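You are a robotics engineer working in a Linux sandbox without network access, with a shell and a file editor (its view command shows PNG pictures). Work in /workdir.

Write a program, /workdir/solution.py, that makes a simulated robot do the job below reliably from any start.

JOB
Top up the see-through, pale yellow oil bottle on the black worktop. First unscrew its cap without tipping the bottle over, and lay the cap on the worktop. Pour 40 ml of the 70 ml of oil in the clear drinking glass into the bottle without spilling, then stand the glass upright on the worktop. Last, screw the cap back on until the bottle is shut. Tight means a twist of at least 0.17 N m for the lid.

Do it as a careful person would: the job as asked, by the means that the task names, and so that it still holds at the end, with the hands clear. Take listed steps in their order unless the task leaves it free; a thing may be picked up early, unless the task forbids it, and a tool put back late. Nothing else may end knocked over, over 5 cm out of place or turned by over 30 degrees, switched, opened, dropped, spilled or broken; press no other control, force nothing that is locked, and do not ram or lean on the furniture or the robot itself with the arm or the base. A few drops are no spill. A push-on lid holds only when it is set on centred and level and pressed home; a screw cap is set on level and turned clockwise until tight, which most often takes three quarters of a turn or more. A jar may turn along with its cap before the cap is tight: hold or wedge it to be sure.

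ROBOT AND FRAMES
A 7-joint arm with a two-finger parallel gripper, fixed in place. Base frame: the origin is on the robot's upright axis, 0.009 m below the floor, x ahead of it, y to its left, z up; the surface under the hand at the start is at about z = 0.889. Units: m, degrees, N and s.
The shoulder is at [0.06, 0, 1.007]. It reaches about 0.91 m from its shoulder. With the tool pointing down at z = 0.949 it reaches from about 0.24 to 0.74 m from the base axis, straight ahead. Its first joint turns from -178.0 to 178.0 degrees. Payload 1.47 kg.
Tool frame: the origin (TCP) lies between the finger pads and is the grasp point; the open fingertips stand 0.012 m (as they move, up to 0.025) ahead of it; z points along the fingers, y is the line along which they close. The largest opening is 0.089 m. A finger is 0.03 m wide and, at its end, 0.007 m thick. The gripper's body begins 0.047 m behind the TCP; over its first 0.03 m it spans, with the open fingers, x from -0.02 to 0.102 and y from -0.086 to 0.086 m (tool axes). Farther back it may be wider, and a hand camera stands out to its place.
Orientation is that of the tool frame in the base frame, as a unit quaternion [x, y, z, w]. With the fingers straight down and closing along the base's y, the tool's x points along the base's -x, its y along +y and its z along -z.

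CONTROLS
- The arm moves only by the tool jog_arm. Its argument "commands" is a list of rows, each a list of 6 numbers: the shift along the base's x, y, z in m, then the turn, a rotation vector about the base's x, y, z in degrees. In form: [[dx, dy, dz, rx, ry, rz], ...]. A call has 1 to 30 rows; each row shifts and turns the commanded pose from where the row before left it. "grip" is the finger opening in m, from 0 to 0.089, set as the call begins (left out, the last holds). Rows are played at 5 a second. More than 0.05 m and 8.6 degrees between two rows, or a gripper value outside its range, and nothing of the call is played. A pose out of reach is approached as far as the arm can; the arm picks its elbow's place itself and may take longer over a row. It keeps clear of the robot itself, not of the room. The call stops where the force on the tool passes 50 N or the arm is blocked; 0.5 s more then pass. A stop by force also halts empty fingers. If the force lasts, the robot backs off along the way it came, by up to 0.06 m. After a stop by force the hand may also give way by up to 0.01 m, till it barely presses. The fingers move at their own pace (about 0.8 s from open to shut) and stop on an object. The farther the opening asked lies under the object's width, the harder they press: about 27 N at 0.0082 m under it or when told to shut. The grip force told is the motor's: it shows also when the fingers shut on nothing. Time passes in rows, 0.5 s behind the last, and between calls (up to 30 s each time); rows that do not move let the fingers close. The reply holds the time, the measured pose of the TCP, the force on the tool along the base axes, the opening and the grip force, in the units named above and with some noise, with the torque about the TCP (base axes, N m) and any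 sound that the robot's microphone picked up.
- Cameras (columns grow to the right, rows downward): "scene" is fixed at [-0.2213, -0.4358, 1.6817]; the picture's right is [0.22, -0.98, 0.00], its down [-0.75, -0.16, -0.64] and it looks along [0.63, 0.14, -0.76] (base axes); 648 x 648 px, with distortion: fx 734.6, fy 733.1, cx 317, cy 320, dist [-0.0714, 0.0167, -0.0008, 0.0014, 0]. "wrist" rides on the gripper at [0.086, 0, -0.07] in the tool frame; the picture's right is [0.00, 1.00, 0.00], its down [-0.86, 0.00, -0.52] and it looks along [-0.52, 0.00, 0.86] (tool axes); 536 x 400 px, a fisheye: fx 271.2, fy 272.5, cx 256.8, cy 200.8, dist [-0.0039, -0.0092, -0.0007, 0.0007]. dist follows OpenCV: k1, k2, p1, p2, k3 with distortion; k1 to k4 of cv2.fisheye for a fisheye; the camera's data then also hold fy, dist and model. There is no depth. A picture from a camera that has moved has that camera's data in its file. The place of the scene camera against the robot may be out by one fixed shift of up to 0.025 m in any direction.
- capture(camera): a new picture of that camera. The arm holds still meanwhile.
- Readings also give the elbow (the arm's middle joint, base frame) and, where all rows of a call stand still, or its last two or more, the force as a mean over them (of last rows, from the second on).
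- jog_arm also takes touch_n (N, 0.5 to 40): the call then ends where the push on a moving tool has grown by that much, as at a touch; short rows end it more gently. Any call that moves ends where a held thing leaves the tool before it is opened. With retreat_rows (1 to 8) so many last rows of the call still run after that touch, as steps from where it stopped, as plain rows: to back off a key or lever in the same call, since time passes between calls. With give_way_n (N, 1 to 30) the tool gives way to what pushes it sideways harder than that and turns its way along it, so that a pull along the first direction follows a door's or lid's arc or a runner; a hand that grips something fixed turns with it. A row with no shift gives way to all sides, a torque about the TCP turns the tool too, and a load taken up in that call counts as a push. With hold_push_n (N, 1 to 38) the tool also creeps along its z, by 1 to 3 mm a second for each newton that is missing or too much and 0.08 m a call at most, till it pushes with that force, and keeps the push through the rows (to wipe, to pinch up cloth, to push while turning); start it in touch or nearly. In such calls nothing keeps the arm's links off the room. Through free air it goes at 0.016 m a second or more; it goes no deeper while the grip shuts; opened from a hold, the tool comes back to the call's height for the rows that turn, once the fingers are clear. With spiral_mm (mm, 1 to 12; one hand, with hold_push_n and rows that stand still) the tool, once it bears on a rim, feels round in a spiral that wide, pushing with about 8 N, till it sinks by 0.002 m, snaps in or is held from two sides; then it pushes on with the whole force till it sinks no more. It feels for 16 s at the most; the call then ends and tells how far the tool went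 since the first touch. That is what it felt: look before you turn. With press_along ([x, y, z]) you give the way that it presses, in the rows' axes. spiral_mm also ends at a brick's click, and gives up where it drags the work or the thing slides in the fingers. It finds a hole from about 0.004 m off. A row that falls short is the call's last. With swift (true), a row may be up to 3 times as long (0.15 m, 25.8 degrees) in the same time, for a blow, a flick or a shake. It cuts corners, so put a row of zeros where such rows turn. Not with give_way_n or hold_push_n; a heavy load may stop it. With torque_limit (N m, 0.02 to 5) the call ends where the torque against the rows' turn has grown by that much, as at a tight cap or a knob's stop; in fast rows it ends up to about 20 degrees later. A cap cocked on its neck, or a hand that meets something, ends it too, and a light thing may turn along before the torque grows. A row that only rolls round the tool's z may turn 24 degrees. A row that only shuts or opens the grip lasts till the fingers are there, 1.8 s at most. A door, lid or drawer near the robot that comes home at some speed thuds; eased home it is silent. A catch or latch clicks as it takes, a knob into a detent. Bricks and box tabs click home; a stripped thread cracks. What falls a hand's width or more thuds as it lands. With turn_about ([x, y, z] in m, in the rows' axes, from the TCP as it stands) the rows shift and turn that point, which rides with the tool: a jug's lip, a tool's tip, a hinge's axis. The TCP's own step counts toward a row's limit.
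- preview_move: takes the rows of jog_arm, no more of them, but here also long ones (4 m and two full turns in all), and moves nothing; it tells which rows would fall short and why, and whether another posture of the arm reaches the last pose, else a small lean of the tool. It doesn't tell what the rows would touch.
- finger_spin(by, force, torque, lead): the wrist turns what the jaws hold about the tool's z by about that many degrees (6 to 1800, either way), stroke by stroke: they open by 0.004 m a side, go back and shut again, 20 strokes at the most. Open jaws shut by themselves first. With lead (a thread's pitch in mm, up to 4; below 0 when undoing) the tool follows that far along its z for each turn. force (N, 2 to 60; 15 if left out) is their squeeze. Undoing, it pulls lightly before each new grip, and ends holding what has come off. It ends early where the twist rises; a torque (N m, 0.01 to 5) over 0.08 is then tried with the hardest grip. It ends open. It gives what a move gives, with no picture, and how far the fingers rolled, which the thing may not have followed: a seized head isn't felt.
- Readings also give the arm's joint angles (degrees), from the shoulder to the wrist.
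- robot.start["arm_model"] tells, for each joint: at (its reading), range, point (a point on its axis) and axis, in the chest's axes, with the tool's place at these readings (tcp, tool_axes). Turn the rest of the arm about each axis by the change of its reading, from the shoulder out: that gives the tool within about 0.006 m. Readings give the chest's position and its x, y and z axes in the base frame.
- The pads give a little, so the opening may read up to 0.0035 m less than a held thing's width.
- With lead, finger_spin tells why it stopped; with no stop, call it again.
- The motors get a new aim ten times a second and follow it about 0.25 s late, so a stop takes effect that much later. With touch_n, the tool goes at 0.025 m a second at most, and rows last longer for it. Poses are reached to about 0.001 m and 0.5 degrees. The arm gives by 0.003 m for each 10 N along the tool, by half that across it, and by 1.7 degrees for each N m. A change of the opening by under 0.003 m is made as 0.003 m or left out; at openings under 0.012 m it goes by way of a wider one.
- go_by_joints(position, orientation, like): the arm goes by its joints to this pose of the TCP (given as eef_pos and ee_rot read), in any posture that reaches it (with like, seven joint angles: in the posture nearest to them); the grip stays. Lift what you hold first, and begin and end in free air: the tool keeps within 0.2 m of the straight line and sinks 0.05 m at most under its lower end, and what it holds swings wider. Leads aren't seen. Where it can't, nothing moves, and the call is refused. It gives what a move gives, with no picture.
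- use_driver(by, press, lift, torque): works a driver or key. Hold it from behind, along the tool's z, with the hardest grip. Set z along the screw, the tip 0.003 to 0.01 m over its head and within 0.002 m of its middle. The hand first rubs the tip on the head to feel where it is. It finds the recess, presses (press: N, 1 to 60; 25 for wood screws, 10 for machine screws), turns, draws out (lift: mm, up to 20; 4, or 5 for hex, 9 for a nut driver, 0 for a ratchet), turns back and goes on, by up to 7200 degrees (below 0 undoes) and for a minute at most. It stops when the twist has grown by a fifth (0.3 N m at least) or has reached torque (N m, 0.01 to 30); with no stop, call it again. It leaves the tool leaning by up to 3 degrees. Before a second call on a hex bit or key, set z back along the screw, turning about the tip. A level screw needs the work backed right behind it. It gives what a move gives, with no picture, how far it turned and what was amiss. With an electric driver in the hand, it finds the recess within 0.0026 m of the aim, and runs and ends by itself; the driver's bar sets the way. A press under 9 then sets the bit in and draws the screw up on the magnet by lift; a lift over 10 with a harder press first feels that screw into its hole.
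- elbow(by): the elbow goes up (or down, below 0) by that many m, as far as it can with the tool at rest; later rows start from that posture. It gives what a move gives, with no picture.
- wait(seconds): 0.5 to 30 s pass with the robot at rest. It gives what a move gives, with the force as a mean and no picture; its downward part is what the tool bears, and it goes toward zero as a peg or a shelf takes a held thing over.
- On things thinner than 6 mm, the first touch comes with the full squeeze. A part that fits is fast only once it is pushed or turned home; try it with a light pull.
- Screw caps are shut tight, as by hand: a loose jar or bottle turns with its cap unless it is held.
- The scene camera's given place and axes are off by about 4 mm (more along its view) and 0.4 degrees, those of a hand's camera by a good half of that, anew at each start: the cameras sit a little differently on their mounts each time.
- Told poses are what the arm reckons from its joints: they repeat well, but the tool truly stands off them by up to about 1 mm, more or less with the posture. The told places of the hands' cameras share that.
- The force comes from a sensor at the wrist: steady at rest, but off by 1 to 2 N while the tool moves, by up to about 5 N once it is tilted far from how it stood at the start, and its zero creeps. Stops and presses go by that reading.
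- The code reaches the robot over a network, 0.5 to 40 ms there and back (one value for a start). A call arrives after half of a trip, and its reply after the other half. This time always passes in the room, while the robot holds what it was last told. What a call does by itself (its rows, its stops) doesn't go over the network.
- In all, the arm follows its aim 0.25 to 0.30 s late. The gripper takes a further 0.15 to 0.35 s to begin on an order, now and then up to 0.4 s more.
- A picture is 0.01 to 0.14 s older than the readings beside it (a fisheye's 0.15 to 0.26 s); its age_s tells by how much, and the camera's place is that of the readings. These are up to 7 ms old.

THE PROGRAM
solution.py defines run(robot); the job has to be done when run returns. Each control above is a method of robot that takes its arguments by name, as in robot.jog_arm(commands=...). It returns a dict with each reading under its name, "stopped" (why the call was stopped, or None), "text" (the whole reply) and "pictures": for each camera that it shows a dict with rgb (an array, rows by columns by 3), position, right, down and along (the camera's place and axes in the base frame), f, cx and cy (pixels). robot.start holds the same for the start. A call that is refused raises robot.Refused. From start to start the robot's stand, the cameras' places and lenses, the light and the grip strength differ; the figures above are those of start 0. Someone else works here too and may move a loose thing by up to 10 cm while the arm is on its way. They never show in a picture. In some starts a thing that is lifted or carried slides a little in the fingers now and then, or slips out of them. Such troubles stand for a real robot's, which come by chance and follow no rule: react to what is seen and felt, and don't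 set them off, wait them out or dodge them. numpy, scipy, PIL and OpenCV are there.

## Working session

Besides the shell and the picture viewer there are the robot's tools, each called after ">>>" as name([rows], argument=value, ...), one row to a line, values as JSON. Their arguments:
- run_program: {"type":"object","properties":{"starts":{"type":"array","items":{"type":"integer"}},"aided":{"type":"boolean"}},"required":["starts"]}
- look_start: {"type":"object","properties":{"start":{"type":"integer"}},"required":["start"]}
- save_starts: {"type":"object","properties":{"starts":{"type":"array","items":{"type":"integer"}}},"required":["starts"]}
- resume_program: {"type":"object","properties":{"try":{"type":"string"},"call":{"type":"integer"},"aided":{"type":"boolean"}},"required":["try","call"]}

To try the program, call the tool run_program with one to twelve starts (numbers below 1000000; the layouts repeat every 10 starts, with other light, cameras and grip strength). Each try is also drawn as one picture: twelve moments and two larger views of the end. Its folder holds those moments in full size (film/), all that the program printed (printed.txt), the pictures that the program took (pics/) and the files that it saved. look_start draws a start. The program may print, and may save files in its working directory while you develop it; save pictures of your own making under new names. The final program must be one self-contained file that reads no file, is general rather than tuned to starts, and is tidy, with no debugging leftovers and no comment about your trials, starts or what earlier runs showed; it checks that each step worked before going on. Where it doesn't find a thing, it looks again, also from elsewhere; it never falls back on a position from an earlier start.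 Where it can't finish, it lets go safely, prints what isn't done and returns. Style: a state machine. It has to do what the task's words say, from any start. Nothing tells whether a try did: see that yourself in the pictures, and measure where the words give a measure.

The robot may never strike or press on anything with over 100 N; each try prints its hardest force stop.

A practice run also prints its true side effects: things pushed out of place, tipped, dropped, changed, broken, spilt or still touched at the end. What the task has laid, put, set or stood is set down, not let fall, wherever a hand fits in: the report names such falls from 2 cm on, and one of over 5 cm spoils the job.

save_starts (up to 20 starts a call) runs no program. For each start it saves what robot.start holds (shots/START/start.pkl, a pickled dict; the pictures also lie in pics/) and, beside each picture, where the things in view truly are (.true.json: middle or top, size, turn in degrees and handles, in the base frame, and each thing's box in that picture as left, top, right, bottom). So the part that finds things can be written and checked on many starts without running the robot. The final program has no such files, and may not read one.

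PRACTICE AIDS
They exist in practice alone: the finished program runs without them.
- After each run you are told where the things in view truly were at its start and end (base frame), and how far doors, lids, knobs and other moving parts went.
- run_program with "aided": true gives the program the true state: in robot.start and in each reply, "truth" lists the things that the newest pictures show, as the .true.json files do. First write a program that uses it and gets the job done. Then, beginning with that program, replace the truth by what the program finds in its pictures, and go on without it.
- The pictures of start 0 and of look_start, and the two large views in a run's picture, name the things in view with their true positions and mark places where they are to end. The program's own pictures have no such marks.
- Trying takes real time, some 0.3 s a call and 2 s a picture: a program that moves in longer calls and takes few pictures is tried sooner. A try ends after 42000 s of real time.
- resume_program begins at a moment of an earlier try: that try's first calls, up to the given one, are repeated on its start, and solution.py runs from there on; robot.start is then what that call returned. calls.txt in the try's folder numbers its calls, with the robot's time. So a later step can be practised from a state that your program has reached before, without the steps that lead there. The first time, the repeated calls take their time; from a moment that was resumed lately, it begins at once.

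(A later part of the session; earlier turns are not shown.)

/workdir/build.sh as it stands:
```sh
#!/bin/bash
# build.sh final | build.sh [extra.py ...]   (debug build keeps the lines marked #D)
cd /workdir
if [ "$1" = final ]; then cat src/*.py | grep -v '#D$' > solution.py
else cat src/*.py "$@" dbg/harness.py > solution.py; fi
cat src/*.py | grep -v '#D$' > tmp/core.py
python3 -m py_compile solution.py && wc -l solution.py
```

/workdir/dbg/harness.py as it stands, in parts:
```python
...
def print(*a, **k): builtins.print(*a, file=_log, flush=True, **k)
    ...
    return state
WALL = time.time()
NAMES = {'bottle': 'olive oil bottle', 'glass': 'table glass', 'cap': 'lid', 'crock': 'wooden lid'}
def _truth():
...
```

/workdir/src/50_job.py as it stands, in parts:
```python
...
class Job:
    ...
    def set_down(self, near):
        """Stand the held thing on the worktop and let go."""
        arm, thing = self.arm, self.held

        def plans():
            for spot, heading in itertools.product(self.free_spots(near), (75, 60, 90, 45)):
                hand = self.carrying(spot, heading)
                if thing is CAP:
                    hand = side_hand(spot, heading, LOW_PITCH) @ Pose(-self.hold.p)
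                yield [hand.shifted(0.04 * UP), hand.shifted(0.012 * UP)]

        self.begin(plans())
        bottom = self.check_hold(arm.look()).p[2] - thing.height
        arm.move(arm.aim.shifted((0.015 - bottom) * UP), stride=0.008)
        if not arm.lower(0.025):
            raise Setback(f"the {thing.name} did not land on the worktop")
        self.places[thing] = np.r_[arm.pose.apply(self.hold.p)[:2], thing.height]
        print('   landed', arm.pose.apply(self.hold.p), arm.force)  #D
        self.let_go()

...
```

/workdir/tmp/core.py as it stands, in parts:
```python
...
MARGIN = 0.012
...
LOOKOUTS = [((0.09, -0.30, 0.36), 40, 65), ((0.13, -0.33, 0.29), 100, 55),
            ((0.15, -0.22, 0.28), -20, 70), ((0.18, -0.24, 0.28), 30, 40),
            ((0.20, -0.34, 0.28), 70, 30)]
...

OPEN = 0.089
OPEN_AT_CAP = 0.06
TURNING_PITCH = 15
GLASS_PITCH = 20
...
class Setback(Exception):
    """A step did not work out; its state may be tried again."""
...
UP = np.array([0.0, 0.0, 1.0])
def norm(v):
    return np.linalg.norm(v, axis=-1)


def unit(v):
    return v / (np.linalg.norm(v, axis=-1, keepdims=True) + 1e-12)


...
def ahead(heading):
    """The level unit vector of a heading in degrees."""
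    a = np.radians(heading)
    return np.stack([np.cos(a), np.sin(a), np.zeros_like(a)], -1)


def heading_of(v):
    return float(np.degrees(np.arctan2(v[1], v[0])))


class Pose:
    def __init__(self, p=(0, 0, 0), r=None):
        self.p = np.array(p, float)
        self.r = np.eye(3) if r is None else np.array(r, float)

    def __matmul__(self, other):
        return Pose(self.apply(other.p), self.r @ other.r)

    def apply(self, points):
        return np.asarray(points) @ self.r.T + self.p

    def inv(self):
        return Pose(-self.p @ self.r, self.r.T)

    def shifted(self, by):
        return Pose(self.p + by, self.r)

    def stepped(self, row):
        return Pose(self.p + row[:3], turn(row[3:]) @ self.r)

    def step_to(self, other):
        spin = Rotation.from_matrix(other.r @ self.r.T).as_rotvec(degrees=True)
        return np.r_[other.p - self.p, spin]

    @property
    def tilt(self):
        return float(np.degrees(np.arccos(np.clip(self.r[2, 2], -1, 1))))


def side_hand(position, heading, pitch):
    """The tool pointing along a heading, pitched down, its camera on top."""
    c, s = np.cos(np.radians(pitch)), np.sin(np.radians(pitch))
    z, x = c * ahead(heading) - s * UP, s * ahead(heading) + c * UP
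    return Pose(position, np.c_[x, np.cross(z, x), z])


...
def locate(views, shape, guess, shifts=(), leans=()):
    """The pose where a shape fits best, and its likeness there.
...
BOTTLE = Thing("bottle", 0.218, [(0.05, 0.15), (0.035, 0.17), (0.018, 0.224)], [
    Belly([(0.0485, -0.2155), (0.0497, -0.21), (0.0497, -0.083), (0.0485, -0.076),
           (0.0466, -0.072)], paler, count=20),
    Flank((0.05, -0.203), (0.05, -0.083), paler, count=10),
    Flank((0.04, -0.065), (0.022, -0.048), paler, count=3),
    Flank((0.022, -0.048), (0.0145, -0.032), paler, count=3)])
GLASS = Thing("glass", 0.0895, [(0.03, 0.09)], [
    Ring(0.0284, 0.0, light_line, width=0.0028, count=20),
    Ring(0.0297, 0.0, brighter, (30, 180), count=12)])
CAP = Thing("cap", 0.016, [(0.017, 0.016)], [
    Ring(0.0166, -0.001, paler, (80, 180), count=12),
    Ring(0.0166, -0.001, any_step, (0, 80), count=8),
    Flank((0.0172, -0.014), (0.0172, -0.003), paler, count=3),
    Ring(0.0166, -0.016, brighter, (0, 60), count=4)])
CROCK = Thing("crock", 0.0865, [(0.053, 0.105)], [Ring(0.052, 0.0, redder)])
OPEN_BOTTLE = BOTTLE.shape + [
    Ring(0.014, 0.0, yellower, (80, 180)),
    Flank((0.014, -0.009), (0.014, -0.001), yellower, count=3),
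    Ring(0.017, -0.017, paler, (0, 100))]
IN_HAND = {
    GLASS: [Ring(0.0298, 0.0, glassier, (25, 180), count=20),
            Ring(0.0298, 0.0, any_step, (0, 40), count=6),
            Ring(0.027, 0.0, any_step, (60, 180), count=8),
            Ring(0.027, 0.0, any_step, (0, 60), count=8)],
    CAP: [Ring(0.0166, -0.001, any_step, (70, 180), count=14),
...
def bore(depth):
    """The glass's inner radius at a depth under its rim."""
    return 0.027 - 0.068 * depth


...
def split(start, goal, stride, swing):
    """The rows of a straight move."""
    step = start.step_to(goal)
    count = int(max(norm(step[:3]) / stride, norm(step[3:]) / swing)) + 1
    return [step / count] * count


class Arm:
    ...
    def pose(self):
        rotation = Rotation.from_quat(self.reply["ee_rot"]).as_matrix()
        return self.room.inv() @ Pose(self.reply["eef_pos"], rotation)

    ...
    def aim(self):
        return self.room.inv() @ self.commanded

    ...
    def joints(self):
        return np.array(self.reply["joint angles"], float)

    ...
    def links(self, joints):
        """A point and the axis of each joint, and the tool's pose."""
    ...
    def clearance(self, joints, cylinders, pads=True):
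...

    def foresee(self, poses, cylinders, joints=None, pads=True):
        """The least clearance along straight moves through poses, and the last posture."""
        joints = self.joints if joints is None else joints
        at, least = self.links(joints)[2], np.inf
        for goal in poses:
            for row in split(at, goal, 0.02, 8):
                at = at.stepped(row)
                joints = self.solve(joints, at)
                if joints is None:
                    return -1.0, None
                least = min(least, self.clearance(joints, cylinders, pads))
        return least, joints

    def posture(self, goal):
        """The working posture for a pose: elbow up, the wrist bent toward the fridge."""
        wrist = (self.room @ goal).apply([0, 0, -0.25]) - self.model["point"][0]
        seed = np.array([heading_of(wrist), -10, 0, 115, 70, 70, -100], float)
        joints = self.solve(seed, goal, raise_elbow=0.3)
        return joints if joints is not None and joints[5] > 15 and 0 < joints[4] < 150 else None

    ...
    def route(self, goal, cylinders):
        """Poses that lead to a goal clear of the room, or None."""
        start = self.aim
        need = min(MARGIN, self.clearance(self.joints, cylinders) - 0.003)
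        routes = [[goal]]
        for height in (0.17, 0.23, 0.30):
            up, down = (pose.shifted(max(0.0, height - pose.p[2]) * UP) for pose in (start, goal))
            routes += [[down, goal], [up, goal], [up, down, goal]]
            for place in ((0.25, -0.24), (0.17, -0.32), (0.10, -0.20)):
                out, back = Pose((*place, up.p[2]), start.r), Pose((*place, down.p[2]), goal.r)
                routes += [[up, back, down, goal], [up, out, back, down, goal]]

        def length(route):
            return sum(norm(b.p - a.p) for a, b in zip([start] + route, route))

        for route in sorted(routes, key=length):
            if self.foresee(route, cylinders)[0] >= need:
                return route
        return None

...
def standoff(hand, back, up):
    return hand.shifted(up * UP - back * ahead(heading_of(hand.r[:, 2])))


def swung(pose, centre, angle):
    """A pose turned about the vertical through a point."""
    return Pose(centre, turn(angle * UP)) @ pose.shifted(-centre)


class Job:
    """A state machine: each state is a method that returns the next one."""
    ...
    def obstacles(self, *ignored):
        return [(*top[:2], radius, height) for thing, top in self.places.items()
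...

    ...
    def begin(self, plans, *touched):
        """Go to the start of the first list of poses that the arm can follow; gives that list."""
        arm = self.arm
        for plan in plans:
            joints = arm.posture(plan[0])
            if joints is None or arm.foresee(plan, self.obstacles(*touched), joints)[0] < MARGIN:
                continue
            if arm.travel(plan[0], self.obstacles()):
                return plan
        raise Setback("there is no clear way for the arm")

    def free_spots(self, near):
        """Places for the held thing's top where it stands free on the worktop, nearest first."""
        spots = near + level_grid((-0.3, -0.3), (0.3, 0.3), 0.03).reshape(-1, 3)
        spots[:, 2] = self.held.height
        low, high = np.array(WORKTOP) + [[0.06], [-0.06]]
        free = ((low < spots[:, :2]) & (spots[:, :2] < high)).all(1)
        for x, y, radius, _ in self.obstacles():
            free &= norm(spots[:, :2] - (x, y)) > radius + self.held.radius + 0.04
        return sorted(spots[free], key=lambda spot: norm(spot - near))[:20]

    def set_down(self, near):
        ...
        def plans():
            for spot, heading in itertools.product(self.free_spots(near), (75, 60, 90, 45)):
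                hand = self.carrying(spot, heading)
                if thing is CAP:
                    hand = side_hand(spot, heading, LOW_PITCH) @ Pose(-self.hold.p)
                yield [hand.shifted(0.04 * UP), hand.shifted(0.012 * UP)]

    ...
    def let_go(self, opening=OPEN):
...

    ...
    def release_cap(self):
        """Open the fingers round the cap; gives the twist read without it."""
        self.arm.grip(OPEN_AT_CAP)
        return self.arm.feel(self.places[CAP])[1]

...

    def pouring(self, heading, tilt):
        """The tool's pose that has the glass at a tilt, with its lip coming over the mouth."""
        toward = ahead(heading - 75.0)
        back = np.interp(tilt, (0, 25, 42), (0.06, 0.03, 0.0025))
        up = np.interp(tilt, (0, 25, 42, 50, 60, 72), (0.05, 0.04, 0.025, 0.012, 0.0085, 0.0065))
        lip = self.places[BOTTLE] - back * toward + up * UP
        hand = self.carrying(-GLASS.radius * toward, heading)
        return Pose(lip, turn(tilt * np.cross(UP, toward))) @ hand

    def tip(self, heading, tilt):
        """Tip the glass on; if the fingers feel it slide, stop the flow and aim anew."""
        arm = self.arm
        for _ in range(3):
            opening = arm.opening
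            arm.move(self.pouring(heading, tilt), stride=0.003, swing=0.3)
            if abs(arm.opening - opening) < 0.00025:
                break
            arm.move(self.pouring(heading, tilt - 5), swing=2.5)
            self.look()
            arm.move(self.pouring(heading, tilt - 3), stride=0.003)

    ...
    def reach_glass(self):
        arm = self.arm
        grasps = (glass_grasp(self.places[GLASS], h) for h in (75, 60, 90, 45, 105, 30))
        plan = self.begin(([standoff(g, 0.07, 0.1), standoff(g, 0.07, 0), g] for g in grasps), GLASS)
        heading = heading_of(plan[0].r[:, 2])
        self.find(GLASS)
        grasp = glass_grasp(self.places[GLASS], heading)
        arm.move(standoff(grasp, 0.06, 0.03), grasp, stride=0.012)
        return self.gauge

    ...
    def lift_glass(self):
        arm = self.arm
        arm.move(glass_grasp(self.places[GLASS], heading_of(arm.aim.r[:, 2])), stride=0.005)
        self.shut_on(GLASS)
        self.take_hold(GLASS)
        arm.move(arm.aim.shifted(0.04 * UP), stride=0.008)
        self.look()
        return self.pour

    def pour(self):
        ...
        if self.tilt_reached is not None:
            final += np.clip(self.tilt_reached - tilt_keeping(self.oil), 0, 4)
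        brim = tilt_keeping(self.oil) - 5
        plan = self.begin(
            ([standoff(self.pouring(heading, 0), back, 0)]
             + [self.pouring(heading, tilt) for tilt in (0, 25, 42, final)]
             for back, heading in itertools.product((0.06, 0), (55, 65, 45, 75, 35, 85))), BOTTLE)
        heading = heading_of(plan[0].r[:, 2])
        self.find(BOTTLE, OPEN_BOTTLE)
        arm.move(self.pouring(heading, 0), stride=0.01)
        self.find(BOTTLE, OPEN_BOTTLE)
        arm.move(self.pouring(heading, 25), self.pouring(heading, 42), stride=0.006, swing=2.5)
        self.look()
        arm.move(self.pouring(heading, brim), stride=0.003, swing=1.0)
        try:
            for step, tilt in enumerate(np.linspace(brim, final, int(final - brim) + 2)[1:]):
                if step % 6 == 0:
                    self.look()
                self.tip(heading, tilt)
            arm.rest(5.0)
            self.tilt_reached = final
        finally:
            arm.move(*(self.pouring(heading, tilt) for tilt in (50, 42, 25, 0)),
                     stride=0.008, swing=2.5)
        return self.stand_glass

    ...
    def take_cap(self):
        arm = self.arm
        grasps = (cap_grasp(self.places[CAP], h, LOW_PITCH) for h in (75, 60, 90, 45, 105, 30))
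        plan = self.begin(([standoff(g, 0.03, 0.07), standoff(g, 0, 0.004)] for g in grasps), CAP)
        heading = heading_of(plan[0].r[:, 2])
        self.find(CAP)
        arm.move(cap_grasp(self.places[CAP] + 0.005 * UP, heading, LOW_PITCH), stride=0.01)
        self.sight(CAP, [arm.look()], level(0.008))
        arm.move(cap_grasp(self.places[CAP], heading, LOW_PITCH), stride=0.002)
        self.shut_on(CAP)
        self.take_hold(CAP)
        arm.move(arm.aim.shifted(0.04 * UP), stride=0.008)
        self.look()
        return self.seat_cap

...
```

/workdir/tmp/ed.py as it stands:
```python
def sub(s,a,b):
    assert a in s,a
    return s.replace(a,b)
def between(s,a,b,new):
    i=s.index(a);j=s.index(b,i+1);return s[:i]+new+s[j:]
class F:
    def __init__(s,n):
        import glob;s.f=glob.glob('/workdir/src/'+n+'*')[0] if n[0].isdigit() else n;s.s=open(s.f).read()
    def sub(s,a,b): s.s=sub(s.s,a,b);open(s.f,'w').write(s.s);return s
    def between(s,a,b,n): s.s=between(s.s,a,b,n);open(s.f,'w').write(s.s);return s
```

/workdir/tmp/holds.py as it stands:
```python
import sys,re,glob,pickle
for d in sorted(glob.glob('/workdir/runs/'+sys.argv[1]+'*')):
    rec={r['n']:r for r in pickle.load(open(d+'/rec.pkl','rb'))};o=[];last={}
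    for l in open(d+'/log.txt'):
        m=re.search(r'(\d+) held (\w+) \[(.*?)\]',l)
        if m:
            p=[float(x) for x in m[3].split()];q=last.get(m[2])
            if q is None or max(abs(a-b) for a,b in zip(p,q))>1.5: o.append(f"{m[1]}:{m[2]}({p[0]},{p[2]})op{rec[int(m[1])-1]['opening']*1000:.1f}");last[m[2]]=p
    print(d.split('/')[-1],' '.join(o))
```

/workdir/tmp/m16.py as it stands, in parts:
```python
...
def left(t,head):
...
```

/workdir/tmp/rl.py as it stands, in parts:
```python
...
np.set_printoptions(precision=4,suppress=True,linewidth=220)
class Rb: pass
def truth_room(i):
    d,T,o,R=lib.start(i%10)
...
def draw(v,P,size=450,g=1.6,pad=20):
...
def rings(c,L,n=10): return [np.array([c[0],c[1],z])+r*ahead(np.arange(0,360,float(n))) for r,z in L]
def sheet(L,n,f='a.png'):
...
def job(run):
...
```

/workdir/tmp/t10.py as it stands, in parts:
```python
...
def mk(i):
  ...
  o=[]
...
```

```bash
cd /workdir && cat > tmp/p1.py <<'E'
from ed import *
f=F('50')
f.sub('''    def pouring(self, heading, tilt):''','''    def pouring(self, way, tilt):''').sub("        toward = ahead(heading - 75.0)\n","        heading, toward = way[0], ahead(way[1])\n").sub("def tip(self, heading, tilt)","def tip(self, way, tilt)").sub("self.tip(heading, tilt)","self.tip(way, tilt)")
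f.between('''        plan = self.begin(
            ([standoff(self.pouring''','        self.find(BOTTLE, OPEN_BOTTLE)\n        arm.move(self.pouring','''        options = list(itertools.product((0.06, 0.0), POURING_WAYS))
        plans = ([standoff(self.pouring(way, 0), back, 0)]
                 + [self.pouring(way, tilt) for tilt in (0, 25, 42, final)] for back, way in options)
        _, way = options[self.begin(plans, BOTTLE)]
''').sub("self.pouring(heading,","self.pouring(way,")
f.sub("gives that list.","gives its number.").sub("        for plan in plans:\n            joints","        for number, plan in enumerate(plans):\n            joints").sub("                return plan\n","                return number\n")
f.sub("        plan = self.begin(([standoff(g, 0.07, 0.1)","        self.begin(([standoff(g, 0.07, 0.1)").sub("        plan = self.begin(([standoff(g, 0.03","        self.begin(([standoff(g, 0.03").sub("heading = heading_of(plan[0].r[:, 2])","heading = arm.aim.heading")
f.sub("heading_of(arm.aim.r[:, 2])","arm.aim.heading").sub("ahead(heading_of(hand.r[:, 2]))","ahead(hand.heading)").sub("for h in (75, 60, 90, 45, 105, 30))","for h in GRASP_HEADINGS)").sub("self.free_spots(near), (75, 60, 90, 45))","self.free_spots(near), GRASP_HEADINGS)")
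F('05').between("    @property\n    def tilt","\n\ndef side_hand",'''    @property
    def heading(self):
        return heading_of(self.r[:, 2])
''')
F('/workdir/dbg/harness.py').sub("WALL = time.time()","WALL = time.time()\nPose.tilt = property(lambda s: float(np.degrees(np.arccos(np.clip(s.r[2, 2], -1, 1)))))")
F('/workdir/tmp/rl.py').sub("class Rb: pass","class Rb: pass\nPose.tilt = property(lambda s: float(np.degrees(np.arccos(np.clip(s.r[2, 2], -1, 1)))))")
F('00').sub("\nOPEN = 0.089\n",'''GRASP_HEADINGS = (75, 60, 90, 45, 105, 30)
# The heading of the hand, and the heading toward which the glass tips.
POURING_WAYS = ((55, -20), (65, -10), (45, -30), (75, 0), (65, -25), (75, -15), (85, -5), (95, 5))

OPEN = 0.089
''')
E
cd tmp && python3 p1.py && cd .. && ./build.sh && cat > tmp/dry.py <<'E'
# kinematic dry run: planning only
from t10 import *
import core
class FA(Arm):
    def setq(s,q):
        t=s.room@s.links(q)[2];s.reply.update({'joint angles':q,'eef_pos':t.p,'ee_rot':Rotation.from_matrix(t.r).as_quat()});s.commanded=t
    def move(s,*poses,**k):
        c,q=s.foresee(poses,[],pads=False)
        if q is None: raise Setback('IK')
        if c<.004: s.notes.append(f'close{c*1000:.0f}')
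        s.setq(q);s.commanded=s.room@poses[-1]
    def travel(s,goal,cyl):
        r=s.route(goal,cyl)
        if r:s.move(*r)
        return bool(r)
    def grip(s,o): s.reply['opening']=o;return o
    def lower(s,d): s.move(s.aim.shifted(-min(d*.6,.015)*UP));return True
    def rest(s,t):pass
    def look(s):pass
    def feel(s,a):return np.zeros(3),0.
class FJ(Job):
    def sight(s,*a):return 1
    def find(s,*a):pass
    def look(s):pass
    def check_hold(s,v):return s.arm.pose@s.hold
    def shut_on(s,t):s.arm.grip(.033 if t is CAP else .053)
    def stroke(s,a,push,tare):
        s.arm.move(*[swung(s.arm.aim,s.places[CAP],a*k/4) for k in (1,2,3,4)]);return .3*(a<0 and s.turned>230)
def dry(i,moves):
    j0=mk(i);j=FJ(j0.robot);j.arm=a=FA(j0.robot);a.reply=dict(a.reply);a.room=j0.arm.room;a.notes=[];j.places=j0.places
    for t,d in moves: j.places[t][:2]+=d
    j.places[CAP]=j.places[BOTTLE]+.004*UP;a.setq(a.posture(side_hand(*LOOKOUTS[-1])))
    core.oil_in=lambda v,t:30. if j.tilt_reached else 70.
    st=j.loosen
    while st:
        try:st=st()
        except Setback as e:return f'FAIL {st.__name__}: {e} {a.notes}'
    return 'ok '+' '.join(a.notes)
if __name__=='__main__':
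  rng=np.random.default_rng(int(sys.argv[1]));n=0
  while n<int(sys.argv[2]):
    i=n%10;t=[BOTTLE,GLASS,GLASS,BOTTLE,CROCK][rng.integers(5)];d=rng.uniform(.05,.1)*ahead(rng.uniform(0,360))[:2];P=mk(i).places;p=P[t][:2]+d
    if p[1]>-t.radius-.005 or p[0]<t.radius or any(norm(p-P[o][:2])<t.radius+o.radius+.01 for o in (BOTTLE,GLASS,CROCK) if o is not t):continue
    n+=1;r=dry(i,[(t,d)])
    if r!='ok ':print(i,t.name,d.round(3),r,flush=True)
E
cd tmp && export OMP_NUM_THREADS=1 && (timeout 560 python3 dry.py 1 60 & timeout 560 python3 dry.py 2 60; wait)
```

```text
1418 solution.py
0 glass [0.06  0.077] FAIL take_cap: there is no clear way for the arm []
3 glass [ 0.039 -0.071] FAIL reach_glass: there is no clear way for the arm []
9 glass [ 0.088 -0.02 ] FAIL take_cap: there is no clear way for the arm []
8 glass [-0.011 -0.068] ok close4
8 glass [0.052 0.02 ] ok close4
8 glass [ 0.065 -0.025] ok close4
4 glass [ 0.079 -0.025] FAIL take_cap: there is no clear way for the arm []
7 glass [0.072 0.061] ok close4
```

```bash
cd /workdir && cat > tmp/p1.py <<'E'
from ed import *
f=F('50')
f.between("        for x, y, radius, _ in self.obstacles():\n            free","        return sorted(spots","""        for thing in self.places.keys() - {self.held}:
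            space = thing.radius + self.held.radius + (0.11 if thing in (CAP, GLASS) else 0.04)
            free &= norm((spots - self.places[thing])[:, :2]) > space
""")
f.sub("""arm.force)  #D
        self.let_go()""","""arm.force)  #D
        self.let_go(OPEN_AT_CAP if thing is CAP else OPEN)""")
f.sub("""        grasps = (glass_grasp""","""        arm.grip(OPEN)
        grasps = (glass_grasp""").sub("""        grasps = (cap_grasp""","""        arm.grip(OPEN_AT_CAP)
        grasps = (cap_grasp""")
E
cd tmp && python3 p1.py && cd .. && ./build.sh && cat > tmp/t12.py <<'E'
from dry import *
ob=Job.begin
def begin(s,plans,*t):
    plans=list(plans);a=s.arm
    try:return ob(s,plans,*t)
    except Setback:
        print('at',a.aim.p,a.aim.heading,a.joints.round())
        for p in plans[:8]:
            q=a.posture(p[0]);print(round(p[0].heading),None if q is None else (q.round(),a.foresee(p,s.obstacles(*t),q)),a.foresee([p[0]],s.obstacles()))
        raise
Job.begin=begin
for i,d in eval(sys.argv[1]):print(dry(i,[(GLASS,np.array(d))]))
E
cd tmp; python3 t12.py "[(3,(.039,-.071)),(0,(.06,.077)),(9,(.088,-.02)),(4,(.079,-.025))]"
```

```text
1421 solution.py
at [ 0.33   -0.3092  0.061 ] 90.0 [ -65.   63.   -3.   43.   63.  107. -116.]
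75 (array([ -87.,   33.,   -1.,   81.,   58.,  108., -125.]), (np.float64(0.028588529012574453), array([ -81.0222,   33.7897,    0.5934,   95.1537,   59.1702,   94.5902, -134.4036]))) (np.float64(-0.008054799753102734), array([ -80.1609,   33.5811,  -11.1396,   80.2046,   61.9529,  111.6576, -126.462 ]))
60 (array([ -88.,   18.,   -2.,  103.,   64.,   95., -126.]), (np.float64(0.028661271221268447), array([ -82.5876,   23.9838,    2.0486,  110.8857,   68.7618,   81.7437, -134.8333]))) (np.float64(-0.008043211296507705), array([ -77.4677,   18.6979,  -14.3532,  102.8021,   66.6016,   97.5777, -126.7626]))
90 (array([ -86.,   53.,    1.,   48.,   55.,  125., -120.]), (np.float64(0.028468460118969998), array([ -78.0953,   44.8663,   -1.1816,   76.3519,   52.3139,  108.5165, -134.6569]))) (np.float64(-0.010725225863897868), array([ -82.6303,   53.2543,   -5.7819,   47.5696,   59.7783,  126.5223, -120.947 ]))
45 (array([ -89.,    4.,   -0.,  122.,   72.,   81., -125.]), (np.float64(0.028708560739430674), array([ -83.2374,   15.1345,    4.5259,  124.03  ,   81.2554,   69.2548, -136.2067]))) (np.float64(-0.008088563717358086), array([ -74.3732,    4.5059,  -15.5974,  121.579 ,   72.7639,   81.8442, -125.2847]))
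105 None (-1.0, None)
30 (array([ -87.,   -9.,    1.,  137.,   83.,   66., -123.]), (np.float64(0.028695598546239275), array([ -80.86  ,    7.498 ,    6.3582,  134.1434,   97.7684,   57.2247, -139.1922]))) (np.float64(-0.007656310868353629), array([ -71.6965,   -9.3695,  -13.1241,  136.9875,   81.7133,   63.5816, -123.2144]))
FAIL reach_glass: there is no clear way for the arm []
ok 
ok 
ok 
```

```bash
cd /workdir && cat > tmp/p1.py <<'E'
from ed import *
F('40').sub("(0.17, 0.23, 0.30)","(0.14, 0.18, 0.23, 0.30)").sub("[up, goal], [up, down, goal]]","[up, goal], [up, down, goal], [Pose(up.p, goal.r), down, goal]]")
E
cd tmp && python3 p1.py && cd .. && ./build.sh && cd tmp && export OMP_NUM_THREADS=1 && python3 t12.py "[(3,(.039,-.071))]" | tail -1; (timeout 560 python3 dry.py 3 130 & timeout 560 python3 dry.py 4 130; wait)
```

```text
1421 solution.py
ok 
8 glass [ 0.072 -0.019] ok close3
8 glass [-0.001 -0.067] ok close4
8 glass [ 0.083 -0.026] ok close3
8 glass [ 0.046 -0.06 ] ok close4
```

```bash
cd /workdir/tmp && cat > t13.py <<'E'
from dry import *
import traceback
om=FA.move
def mv(s,*p,**k):
    n=len(s.notes);q=s.joints;om(s,*p,**k)
    if len(s.notes)>n:print([f.name for f in traceback.extract_stack()[-4:-1]],q.round(),s.joints.round(),s.aim.p,s.aim.heading,s.links(s.joints)[0][3])
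FA.move=mv
print(dry(8,[(GLASS,np.array([.072,-.019]))]))
E
python3 t13.py; cd ..; cat > dbg/x3.py <<'E'

DEBUG_SETBACKS = 9
def _once(name, at=1):
    f = getattr(Job, name); n = [0]
    def g(self, *a):
        n[0] += 1
        if n[0] == at: raise Setback('injected')
        return f(self, *a)
    g.__name__ = name; setattr(Job, name, g)
_once('loosen', 3); _once('lay_cap'); _once('tip', 11); _once('seat_cap'); _once('tighten', 1)
E
./build.sh dbg/x3.py
```

```text
['set_down', 'begin', 'travel'] [   2.  -10.    0.  127.   88.   59. -113.] [ -10.   37.   -8.   89.   64.   96. -132.] [ 0.36   -0.2392  0.061 ] 90.0 [ 0.0078 -0.3185  0.3383]
ok close3
1431 solution.py
```

```bash
cd /workdir && cat > tmp/p1.py <<'E'
from ed import *
f=F('40')
f.sub('''    def foresee(self, poses, cylinders, joints=None, pads=True):
        """The least clearance along straight moves through poses, and the last posture."""''','''    def foresee(self, poses, cylinders, joints=None, pads=True, grace=0.0):
        """The least clearance along straight moves through poses, and the last posture.

        The grace counts as extra clearance at first, so that a tight place can be left.
        """''').sub('''self.clearance(joints, cylinders, pads))
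''','''self.clearance(joints, cylinders, pads) + max(grace, 0.0))
                grace -= 0.2 * norm(row[:3])
''').sub("need = min(MARGIN, self.clearance(self.joints, cylinders) - 0.003)","grace = MARGIN + 0.003 - self.clearance(self.joints, cylinders)").sub("self.foresee(route, cylinders)[0] >= need","self.foresee(route, cylinders, grace=grace)[0] >= MARGIN")
E
cd tmp && python3 p1.py && cd .. && ./build.sh dbg/x3.py && cd tmp && export OMP_NUM_THREADS=1 && (timeout 560 python3 dry.py 3 130 & timeout 560 python3 dry.py 5 130; wait)
```

```text
1435 solution.py
0 glass [0.076 0.019] FAIL take_cap: there is no clear way for the arm []
```

```bash
cd /workdir/tmp && python3 t12.py "[(0,(.076,.019))]" | sed 's/np.float64//g; s/array//g' | cut -c1-150
```

```text
at [ 0.218  -0.3696  0.0824] 74.99999999999999 [ -85.   36.  -10.   86.   63.  103. -130.]
75 (([ -73.,   43.,    0.,   73.,   67.,   86., -116.]), ((0.005739161992702128), ([ -70.8651,   47.1494,    1.2961,   75.6064,   68.4819,   80.8656, 
60 (([ -72.,   29.,    1.,   95.,   76.,   70., -119.]), ((-0.02603605667634474), ([ -69.5876,   36.1829,    2.4624,   93.9292,   79.5322,   65.0282, 
90 None (-1.0, None)
45 (([ -69.,   19.,    3.,  109.,   89.,   53., -122.]), ((-0.04410501696249165), ([ -67.0408,   28.5146,    4.2191,  105.8445,   94.6892,   50.1777, 
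105 None (-1.0, None)
30 (([ -63.,   13.,    4.,  117.,  107.,   37., -128.]), ((-0.04412962396512113), ([ -61.4395,   23.8105,    3.9882,  111.9252,  115.5521,   36.9631, 
FAIL take_cap: there is no clear way for the arm []
```

```bash
cd /workdir && cat > tmp/p1.py <<'E'
from ed import *
F('50').sub("yield [hand.shifted(0.04 * UP), hand.shifted(0.012 * UP)]","yield [standoff(hand, 0, 0.04), standoff(hand, 0, 0.012), standoff(hand, 0.035, 0.08)]")
E
cd tmp && python3 p1.py && cd .. && ./build.sh dbg/x3.py && cd tmp && export OMP_NUM_THREADS=1 && python3 t12.py "[(0,(.076,.019))]" | tail -1;(timeout 560 python3 dry.py 6 130 & timeout 560 python3 dry.py 5 130; wait)
```

```text
1435 solution.py
ok 
```

>>> run_program(starts=[1,8,9], aided=true)

```text
start 1: the program ran to its end; ended at 833 s after 535 calls; force stops 0; side effects: none; picture: runs/022_start1/film.png
truly, at the start (base frame, m): olive oil bottle middle [0.627, 0.128, 0.979], turned -3.0 degrees; table glass middle [0.455, -0.088, 0.915], turned -3.0 degrees; end worktop top [0.518, -0.09, 0.87], turned -93.0 degrees; souvenir magnet middle [0.275, 0.348, 1.267], turned -93.0 degrees; lid middle [0.627, 0.128, 1.084], turned -3.0 degrees; calendar magnet middle [0.275, 0.355, 1.173], turned -93.0 degrees; wooden lid middle [0.448, 0.157, 0.959], turned -3.0 degrees
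truly, at the end (base frame, m): olive oil bottle middle [0.629, 0.13, 0.979], turned 1.0 degrees; table glass middle [0.455, -0.097, 0.915], turned -2.0 degrees; end worktop top [0.518, -0.09, 0.87], turned -93.0 degrees; lid middle [0.629, 0.13, 1.087], turned 8.0 degrees; wooden lid middle [0.448, 0.157, 0.959], turned -3.0 degrees; salt crock middle [0.448, 0.157, 0.908], turned -3.0 degrees

start 8: the program ran to its end; ended at 747 s after 524 calls; force stops 0; side effects: none; picture: runs/022_start8/film.png
truly, at the start (base frame, m): olive oil bottle middle [0.564, 0.206, 0.981], turned 5.0 degrees; table glass middle [0.425, -0.032, 0.917], turned 5.0 degrees; end worktop top [0.488, -0.025, 0.872], turned -85.0 degrees; souvenir magnet middle [0.185, 0.374, 1.268], turned -85.0 degrees; calendar magnet middle [0.185, 0.381, 1.174], turned -85.0 degrees; round magnet middle [0.175, 0.471, 1.235], turned -85.0 degrees; palm magnet middle [0.176, 0.481, 1.318], turned -85.0 degrees; round magnet middle [0.174, 0.479, 1.175], turned -85.0 degrees; wooden lid middle [0.383, 0.21, 0.961], turned 5.0 degrees; lid middle [0.564, 0.206, 1.085], turned 5.0 degrees; salt crock middle [0.383, 0.21, 0.909], turned 5.0 degrees; flower magnet middle [0.165, 0.604, 1.31], turned -85.0 degrees; freezer door middle [0.195, 0.607, 1.379], turned to 0.0 degrees (shut 0.0, open 110.0); flower magnet middle [0.165, 0.605, 1.162], turned -85.0 degrees
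truly, at the end (base frame, m): olive oil bottle middle [0.57, 0.206, 0.981], turned 9.0 degrees; table glass middle [0.424, -0.037, 0.917], turned 7.0 degrees; end worktop top [0.488, -0.025, 0.872], turned -85.0 degrees; lid middle [0.57, 0.206, 1.088], turned -5.0 degrees; wooden lid middle [0.383, 0.21, 0.961], turned 5.0 degrees; salt crock middle [0.383, 0.21, 0.909], turned 5.0 degrees; kitchen top drawer middle [0.488, 0.066, 0.76], slid to 0.0 (shut 0.0, open 0.405)
truly, parts that move: freezer door turns from 0 (shut) to 110 (open) degrees: 0 at the start, 0 to 0 on the way, 0 at the end; kitchen top drawer slides from 0 (shut) to 405 (open) mm: 0 at the start, 0 to 0 on the way, 0 at the end; kitchen upper drawer slides from 0 (shut) to 405 (open) mm: 0 at the start, 0 to 0 on the way, 0 at the end; kitchen lower drawer slides from 0 (shut) to 405 (open) mm: 0 at the start, 0 to 0 on the way, 0 at the end

start 9: the program ran to its end; ended at 828 s after 542 calls; force stops 0; side effects: none; picture: runs/022_start9/film.png
truly, at the start (base frame, m): olive oil bottle middle [0.328, 0.542, 0.981], turned 46.0 degrees; table glass middle [0.38, 0.271, 0.917], turned 46.0 degrees; end worktop top [0.422, 0.318, 0.872], turned -44.0 degrees; souvenir magnet middle [-0.068, 0.419, 1.269], turned -44.0 degrees; calendar magnet middle [-0.073, 0.424, 1.175], turned -44.0 degrees; round magnet middle [-0.146, 0.49, 1.176], turned -44.0 degrees; wooden lid middle [0.189, 0.426, 0.961], turned 46.0 degrees; lid middle [0.328, 0.542, 1.086], turned 46.0 degrees; salt crock middle [0.189, 0.426, 0.91], turned 46.0 degrees
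truly, at the end (base frame, m): olive oil bottle middle [0.329, 0.547, 0.981], turned 49.0 degrees; table glass middle [0.384, 0.27, 0.917], turned 48.0 degrees; end worktop top [0.422, 0.318, 0.872], turned -44.0 degrees; lid middle [0.329, 0.547, 1.089], turned 43.0 degrees; wooden lid middle [0.189, 0.426, 0.961], turned 46.0 degrees; salt crock middle [0.189, 0.426, 0.91], turned 46.0 degrees; kitchen top drawer middle [0.363, 0.387, 0.761], slid to 0.0 (shut 0.0, open 0.405)
truly, parts that move: kitchen top drawer slides from 0 (shut) to 405 (open) mm: 0 at the start, 0 to 0 on the way, 0 at the end; kitchen upper drawer slides from 0 (shut) to 405 (open) mm: 0 at the start, 0 to 0 on the way, 0 at the end; kitchen lower drawer slides from 0 (shut) to 405 (open) mm: 0 at the start, 0 to 0 on the way, 0 at the end
```

```bash
cd /workdir; tmp/brief.sh 3; python3 tmp/holds.py 022
```

```text
== 022_start1
[survey@0] [loosen@18] 0.10/36 0.04/22 <loosen: injected> [recover@81] [loosen@99] 0.07/22 0.05/22 -0.02/22 0.04/22 [lift_cap@207] [lay_cap@228] <lay_cap: injected> [recover@228] [reach_glass@255] [gauge@260] oil 69.8 [lift_glass@262] [pour@270] <pour: injected> [recover@295] [reach_glass@319] [gauge@324] oil 58.4 [lift_glass@326] [pour@334] slid@368 [stand_glass@369] slid@372 [gauge@375] oil 20.2 [take_cap@378] [seat_cap@395] <seat_cap: injected> [recover@395] [take_cap@419] [seat_cap@434] landed[-0.0003 0.3202 -0.0953 0.2245] [tighten@448] <tighten: injected> [recover@448] [tighten@466] <tighten: there is no clear way for the arm> [recover@466] [tighten@483] <tighten: there is no clear way for the arm> [recover@483] [tighten@500] <tighten: there is no clear way for the arm> [recover@500] [tighten@517] <tighten: there is no clear way for the arm> [recover@517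] [tighten@534] <tighten: there is no clear way for the arm> <calls 534 clock None cpu 135>
   min score@call/max err@call: seen bottle 0.42@340/2.6@517; seen glass 0.63@326/1.8@377; seen crock 0.6@18/4.2@18; seen cap 0.55@59/2.3@18; held cap 0.66@437/1.2@440; held glass 0.47@368/1.9@368
== 022_start8
[survey@0] [loosen@18] 0.10/36 0.03/22 <loosen: injected> [recover@83] [loosen@98] 0.07/22 0.06/22 -0.02/22 0.02/22 [lift_cap@209] [lay_cap@230] <lay_cap: injected> [recover@230] [reach_glass@255] [gauge@260] oil 69.8 [lift_glass@262] slid@270 [pour@270] <pour: injected> [recover@295] [reach_glass@316] [gauge@321] oil 60.2 [lift_glass@323] slid@331 [pour@331] slid@351 [stand_glass@367] [gauge@373] oil 28.5 [take_cap@376] [seat_cap@393] <seat_cap: injected> [recover@393] [take_cap@414] [seat_cap@429] landed[ 0.0001 0.3273 -0.0967 0.2247] [tighten@443] <tighten: injected> [recover@443] [tighten@458] <tighten: there is no clear way for the arm> [recover@458] [tighten@472] <tighten: there is no clear way for the arm> [recover@472] [tighten@486] <tighten: there is no clear way for the arm> [recover@486] [tighten@500] <tighten: there is no clear way for the arm> [recover@500] [tighten@514] <tighten: there is no clear way for the arm> <calls 514 clock None cpu 102>
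   min score@call/max err@call: seen bottle 0.45@276/2.1@435; seen glass 0.6@323/1.8@323; seen crock 0.61@18/4.6@98; seen cap 0.5@514/2.2@221; held cap 0.68@432/2.2@237; held glass 0.49@334/2.0@366
== 022_start9
[survey@0] [loosen@21] 0.05/36 0.02/22 <loosen: injected> [recover@84] [loosen@107] 0.00/22 0.09/22 0.03/22 0.05/22 [lift_cap@210] [lay_cap@231] <lay_cap: injected> [recover@231] [reach_glass@262] [gauge@267] oil 70.2 [lift_glass@269] [pour@277] slid@286 <pour: injected> [recover@302] slid@305 [reach_glass@326] [gauge@331] oil 59.9 [lift_glass@333] [pour@341] slid@350 [stand_glass@377] slid@380 [gauge@383] oil 30.2 [take_cap@386] [seat_cap@403] <seat_cap: injected> [recover@403] [take_cap@427] [seat_cap@442] landed[-0.001 0.3242 -0.0939 0.2245] [tighten@456] <tighten: injected> [recover@456] [tighten@474] <tighten: there is no clear way for the arm> [recover@474] [tighten@491] <tighten: there is no clear way for the arm> [recover@491] [tighten@508] <tighten: there is no clear way for the arm> [recover@508] [tighten@525] <tighten: there is no clear way for the arm> [recover@525] [tighten@542] <tighten: there is no clear way for the arm> <calls 542 clock None cpu 132>
   min score@call/max err@call: seen bottle 0.45@283/2.7@283; seen glass 0.66@385/1.1@525; seen crock 0.59@474/3.1@542; seen cap 0.53@21/2.0@491; held cap 0.69@445/1.6@241; held glass 0.48@376/2.5@369
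022_start1 234:cap(-1.5,9.4)op32.9 270:glass(44.4,-16.2)op53.5 368:glass(43.1,-18.8)op53.3 372:glass(44.2,-16.7)op53.3 395:cap(-6.3,9.6)op32.9
022_start8 237:cap(-1.8,10.1)op33.1 270:glass(44.0,-14.8)op53.3 393:cap(-6.1,9.1)op33.1
022_start9 241:cap(-1.3,9.8)op33.2 277:glass(44.4,-16.3)op53.2 403:cap(-6.6,9.7)op33.2
```

```bash
cd /workdir && sed -n '/\[pour\] call 334/,/\[take_cap/p' runs/022_start1/log.txt | cut -c1-100; cat > tmp/t1.py <<'E'
from rl import *
arm,rec,V=job('022_start1')
L=[]
for n in (262,326,377):
    v=V[n];p=Pose(v.seen[0][1]);
    L.append(draw(v,rings(p.p,[(.0297,.0895),(bore(.061),.0895-.061)],20),500,1.5,30))
sheet(L,3)
E
cd tmp && python3 t1.py
```

```text
[pour] call 334 t 504.2 wall 1460
   337 held glass [ 44.4   0.9 -17.2] s0.50 err [ 0.9 -1.4  1. ] tilt 0.3/0 yaw -22.0
   337 seen bottle [320.8 -98.3 218. ] s0.59 err [ 0.9 -1.6  1. ] tilt 0.0/0 yaw 1.0
   340 held glass [ 44.1   0.5 -17.1] s0.49 err [ 0.7 -0.7  1.2] tilt 0.2/0 yaw -22.0
   340 seen bottle [321.7 -97.7 218. ] s0.42 err [ 1.8 -1.   1. ] tilt 0.0/0 yaw 1.0
   343 held glass [ 44.4   0.9 -16.7] s0.53 err [ 0.2 -1.6  0.3] tilt 42.2/42 yaw -22.0
   346 held glass [ 43.9   0.9 -16.7] s0.51 err [ 0.4 -0.8  0.2] tilt 57.3/57 yaw -22.0
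   354 held glass [ 43.3   0.3 -17.1] s0.51 err [0.6 0.9 0.1] tilt 62.9/64 yaw -21.0
   362 held glass [ 43.9   0.4 -16.2] s0.51 err [ 0.1  0.5 -0.6] tilt 69.1/69 yaw -20.0
   368 held glass [ 43.1   0.5 -18.8] s0.47 err [ 1.7  1.9 -0.7] tilt 70.7/72 yaw -20.0
   SLID
[stand_glass] call 369 t 575.7 wall 2328
   372 held glass [ 44.2   0.8 -16.7] s0.71 err [ 0.4 -1.   0.8] tilt 6.6/6 yaw -2.0
   SLID
   landed [ 0.1608 -0.3213  0.0917] [0.447  1.0248 0.8   ]
[gauge] call 375 t 589.2 wall 2354
   377 seen glass [ 158.7 -325.7   89.5] s0.73 err [ 0.9  1.8 -1.2] tilt 0.0/3 yaw -2.0
   oil score 0.46
   oil 20.18584966738761 poured 49.61163758022228 tilt 72.05456168940778
[take_cap] call 378 t 592.6 wall 2360
```

View /workdir/tmp/a.png

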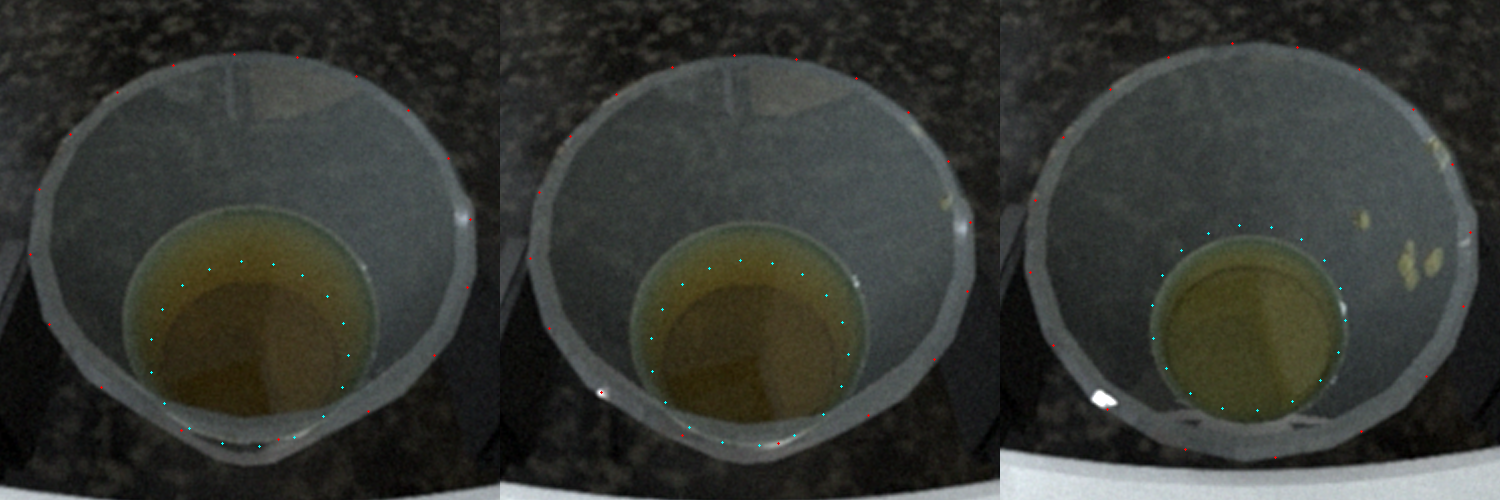

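```bash
cd /workdir && cat > tmp/t14.py <<'E'
from rl import *
sh=IN_HAND[GLASS];L=[]
for d in ['015_start2']+[x.split('/')[-1] for x in sorted(glob.glob('/workdir/runs/02[12]_*'))]:
    arm,rec,V=job(d);hold=None;o=[]
    for n,v in V.items():
        s=[x for x in v.seen if x[0]=='glass']
        if not s or v.opening>.06: hold=None;continue
        if hold is None: hold=v.hand.inv()@Pose(s[0][1],s[0][2]);op=v.opening;continue
        b=v.hand@hold;ray,side=unit(b.p-v.pose.p),v.hand.r[:,1];ac=np.cross(ray,side)
        p0,s0=locate([v],sh,b,[.001*side,.001*ac,.001*ray])
        p,sc=locate([v],sh,b,[.002*side,.012*ac,.012*ray],[.2*np.cross(side,b.r[:,2])])
        dl=np.degrees(np.arccos(np.clip(p.r[:,2]@b.r[:,2],-1,1)))
        if sc-s0>.02 or dl>2 or norm(p.p-b.p)>.0015:
            o.append(f"{n}:{s0:.2f}->{sc:.2f} d{1000*norm(p.p-b.p):.1f} lean{dl:.1f} op{1000*(v.opening-op):+.1f}")
        if sc-s0>.04 or abs(v.opening-op)>.00025:hold=v.hand.inv()@p;op=v.opening
        if (d,n) in (('022_start1',368),('022_start1',362)):
            for q in (p0,p):L.append(draw(v,[q.apply(.0298*ahead(np.arange(0,360,10.))),q.apply(.027*ahead(np.arange(0,360,10.)))],400,1.3,30))
    print(d,' | '.join(o),flush=True)
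sheet(L,4)
E
cd tmp && time python3 t14.py
```

```text
015_start2 235:0.45->0.53 d2.5 lean3.8 op-0.8 | 262:0.34->0.72 d4.3 lean0.9 op-0.8
021_start0 256:0.32->0.53 d4.5 lean2.2 op-1.2 | 272:0.30->0.50 d6.2 lean0.4 op-1.0
021_start3 
021_start4 260:0.51->0.53 d0.8 lean1.5 op+0.0
021_start5 247:0.48->0.55 d3.5 lean3.8 op-1.2
021_start6 241:0.50->0.51 d1.5 lean1.6 op+0.0 | 256:0.47->0.48 d1.6 lean1.6 op+0.0
021_start7 255:0.51->0.53 d1.2 lean2.0 op+0.0 | 261:0.34->0.51 d3.0 lean0.2 op-1.3
022_start1 354:0.50->0.51 d0.8 lean2.2 op+0.0 | 368:0.48->0.47 d2.0 lean6.1 op+0.0
022_start8 279:0.55->0.55 d1.9 lean0.9 op+0.0 | 290:0.54->0.55 d1.6 lean0.5 op+0.0 | 334:0.49->0.49 d1.8 lean0.2 op+0.0 | 337:0.51->0.51 d1.8 lean0.5 op+0.0 | 340:0.55->0.55 d1.9 lean0.5 op+0.0 | 343:0.55->0.55 d1.7 lean0.3 op+0.0 | 351:0.52->0.53 d2.4 lean1.3 op+0.0 | 359:0.50->0.50 d1.8 lean1.0 op+0.0 | 366:0.47->0.50 d2.6 lean2.0 op+0.0 | 370:0.72->0.73 d1.7 lean0.2 op+0.0
022_start9 
real	4m52.840s
user	5m13.272s
sys	0m10.110s
```

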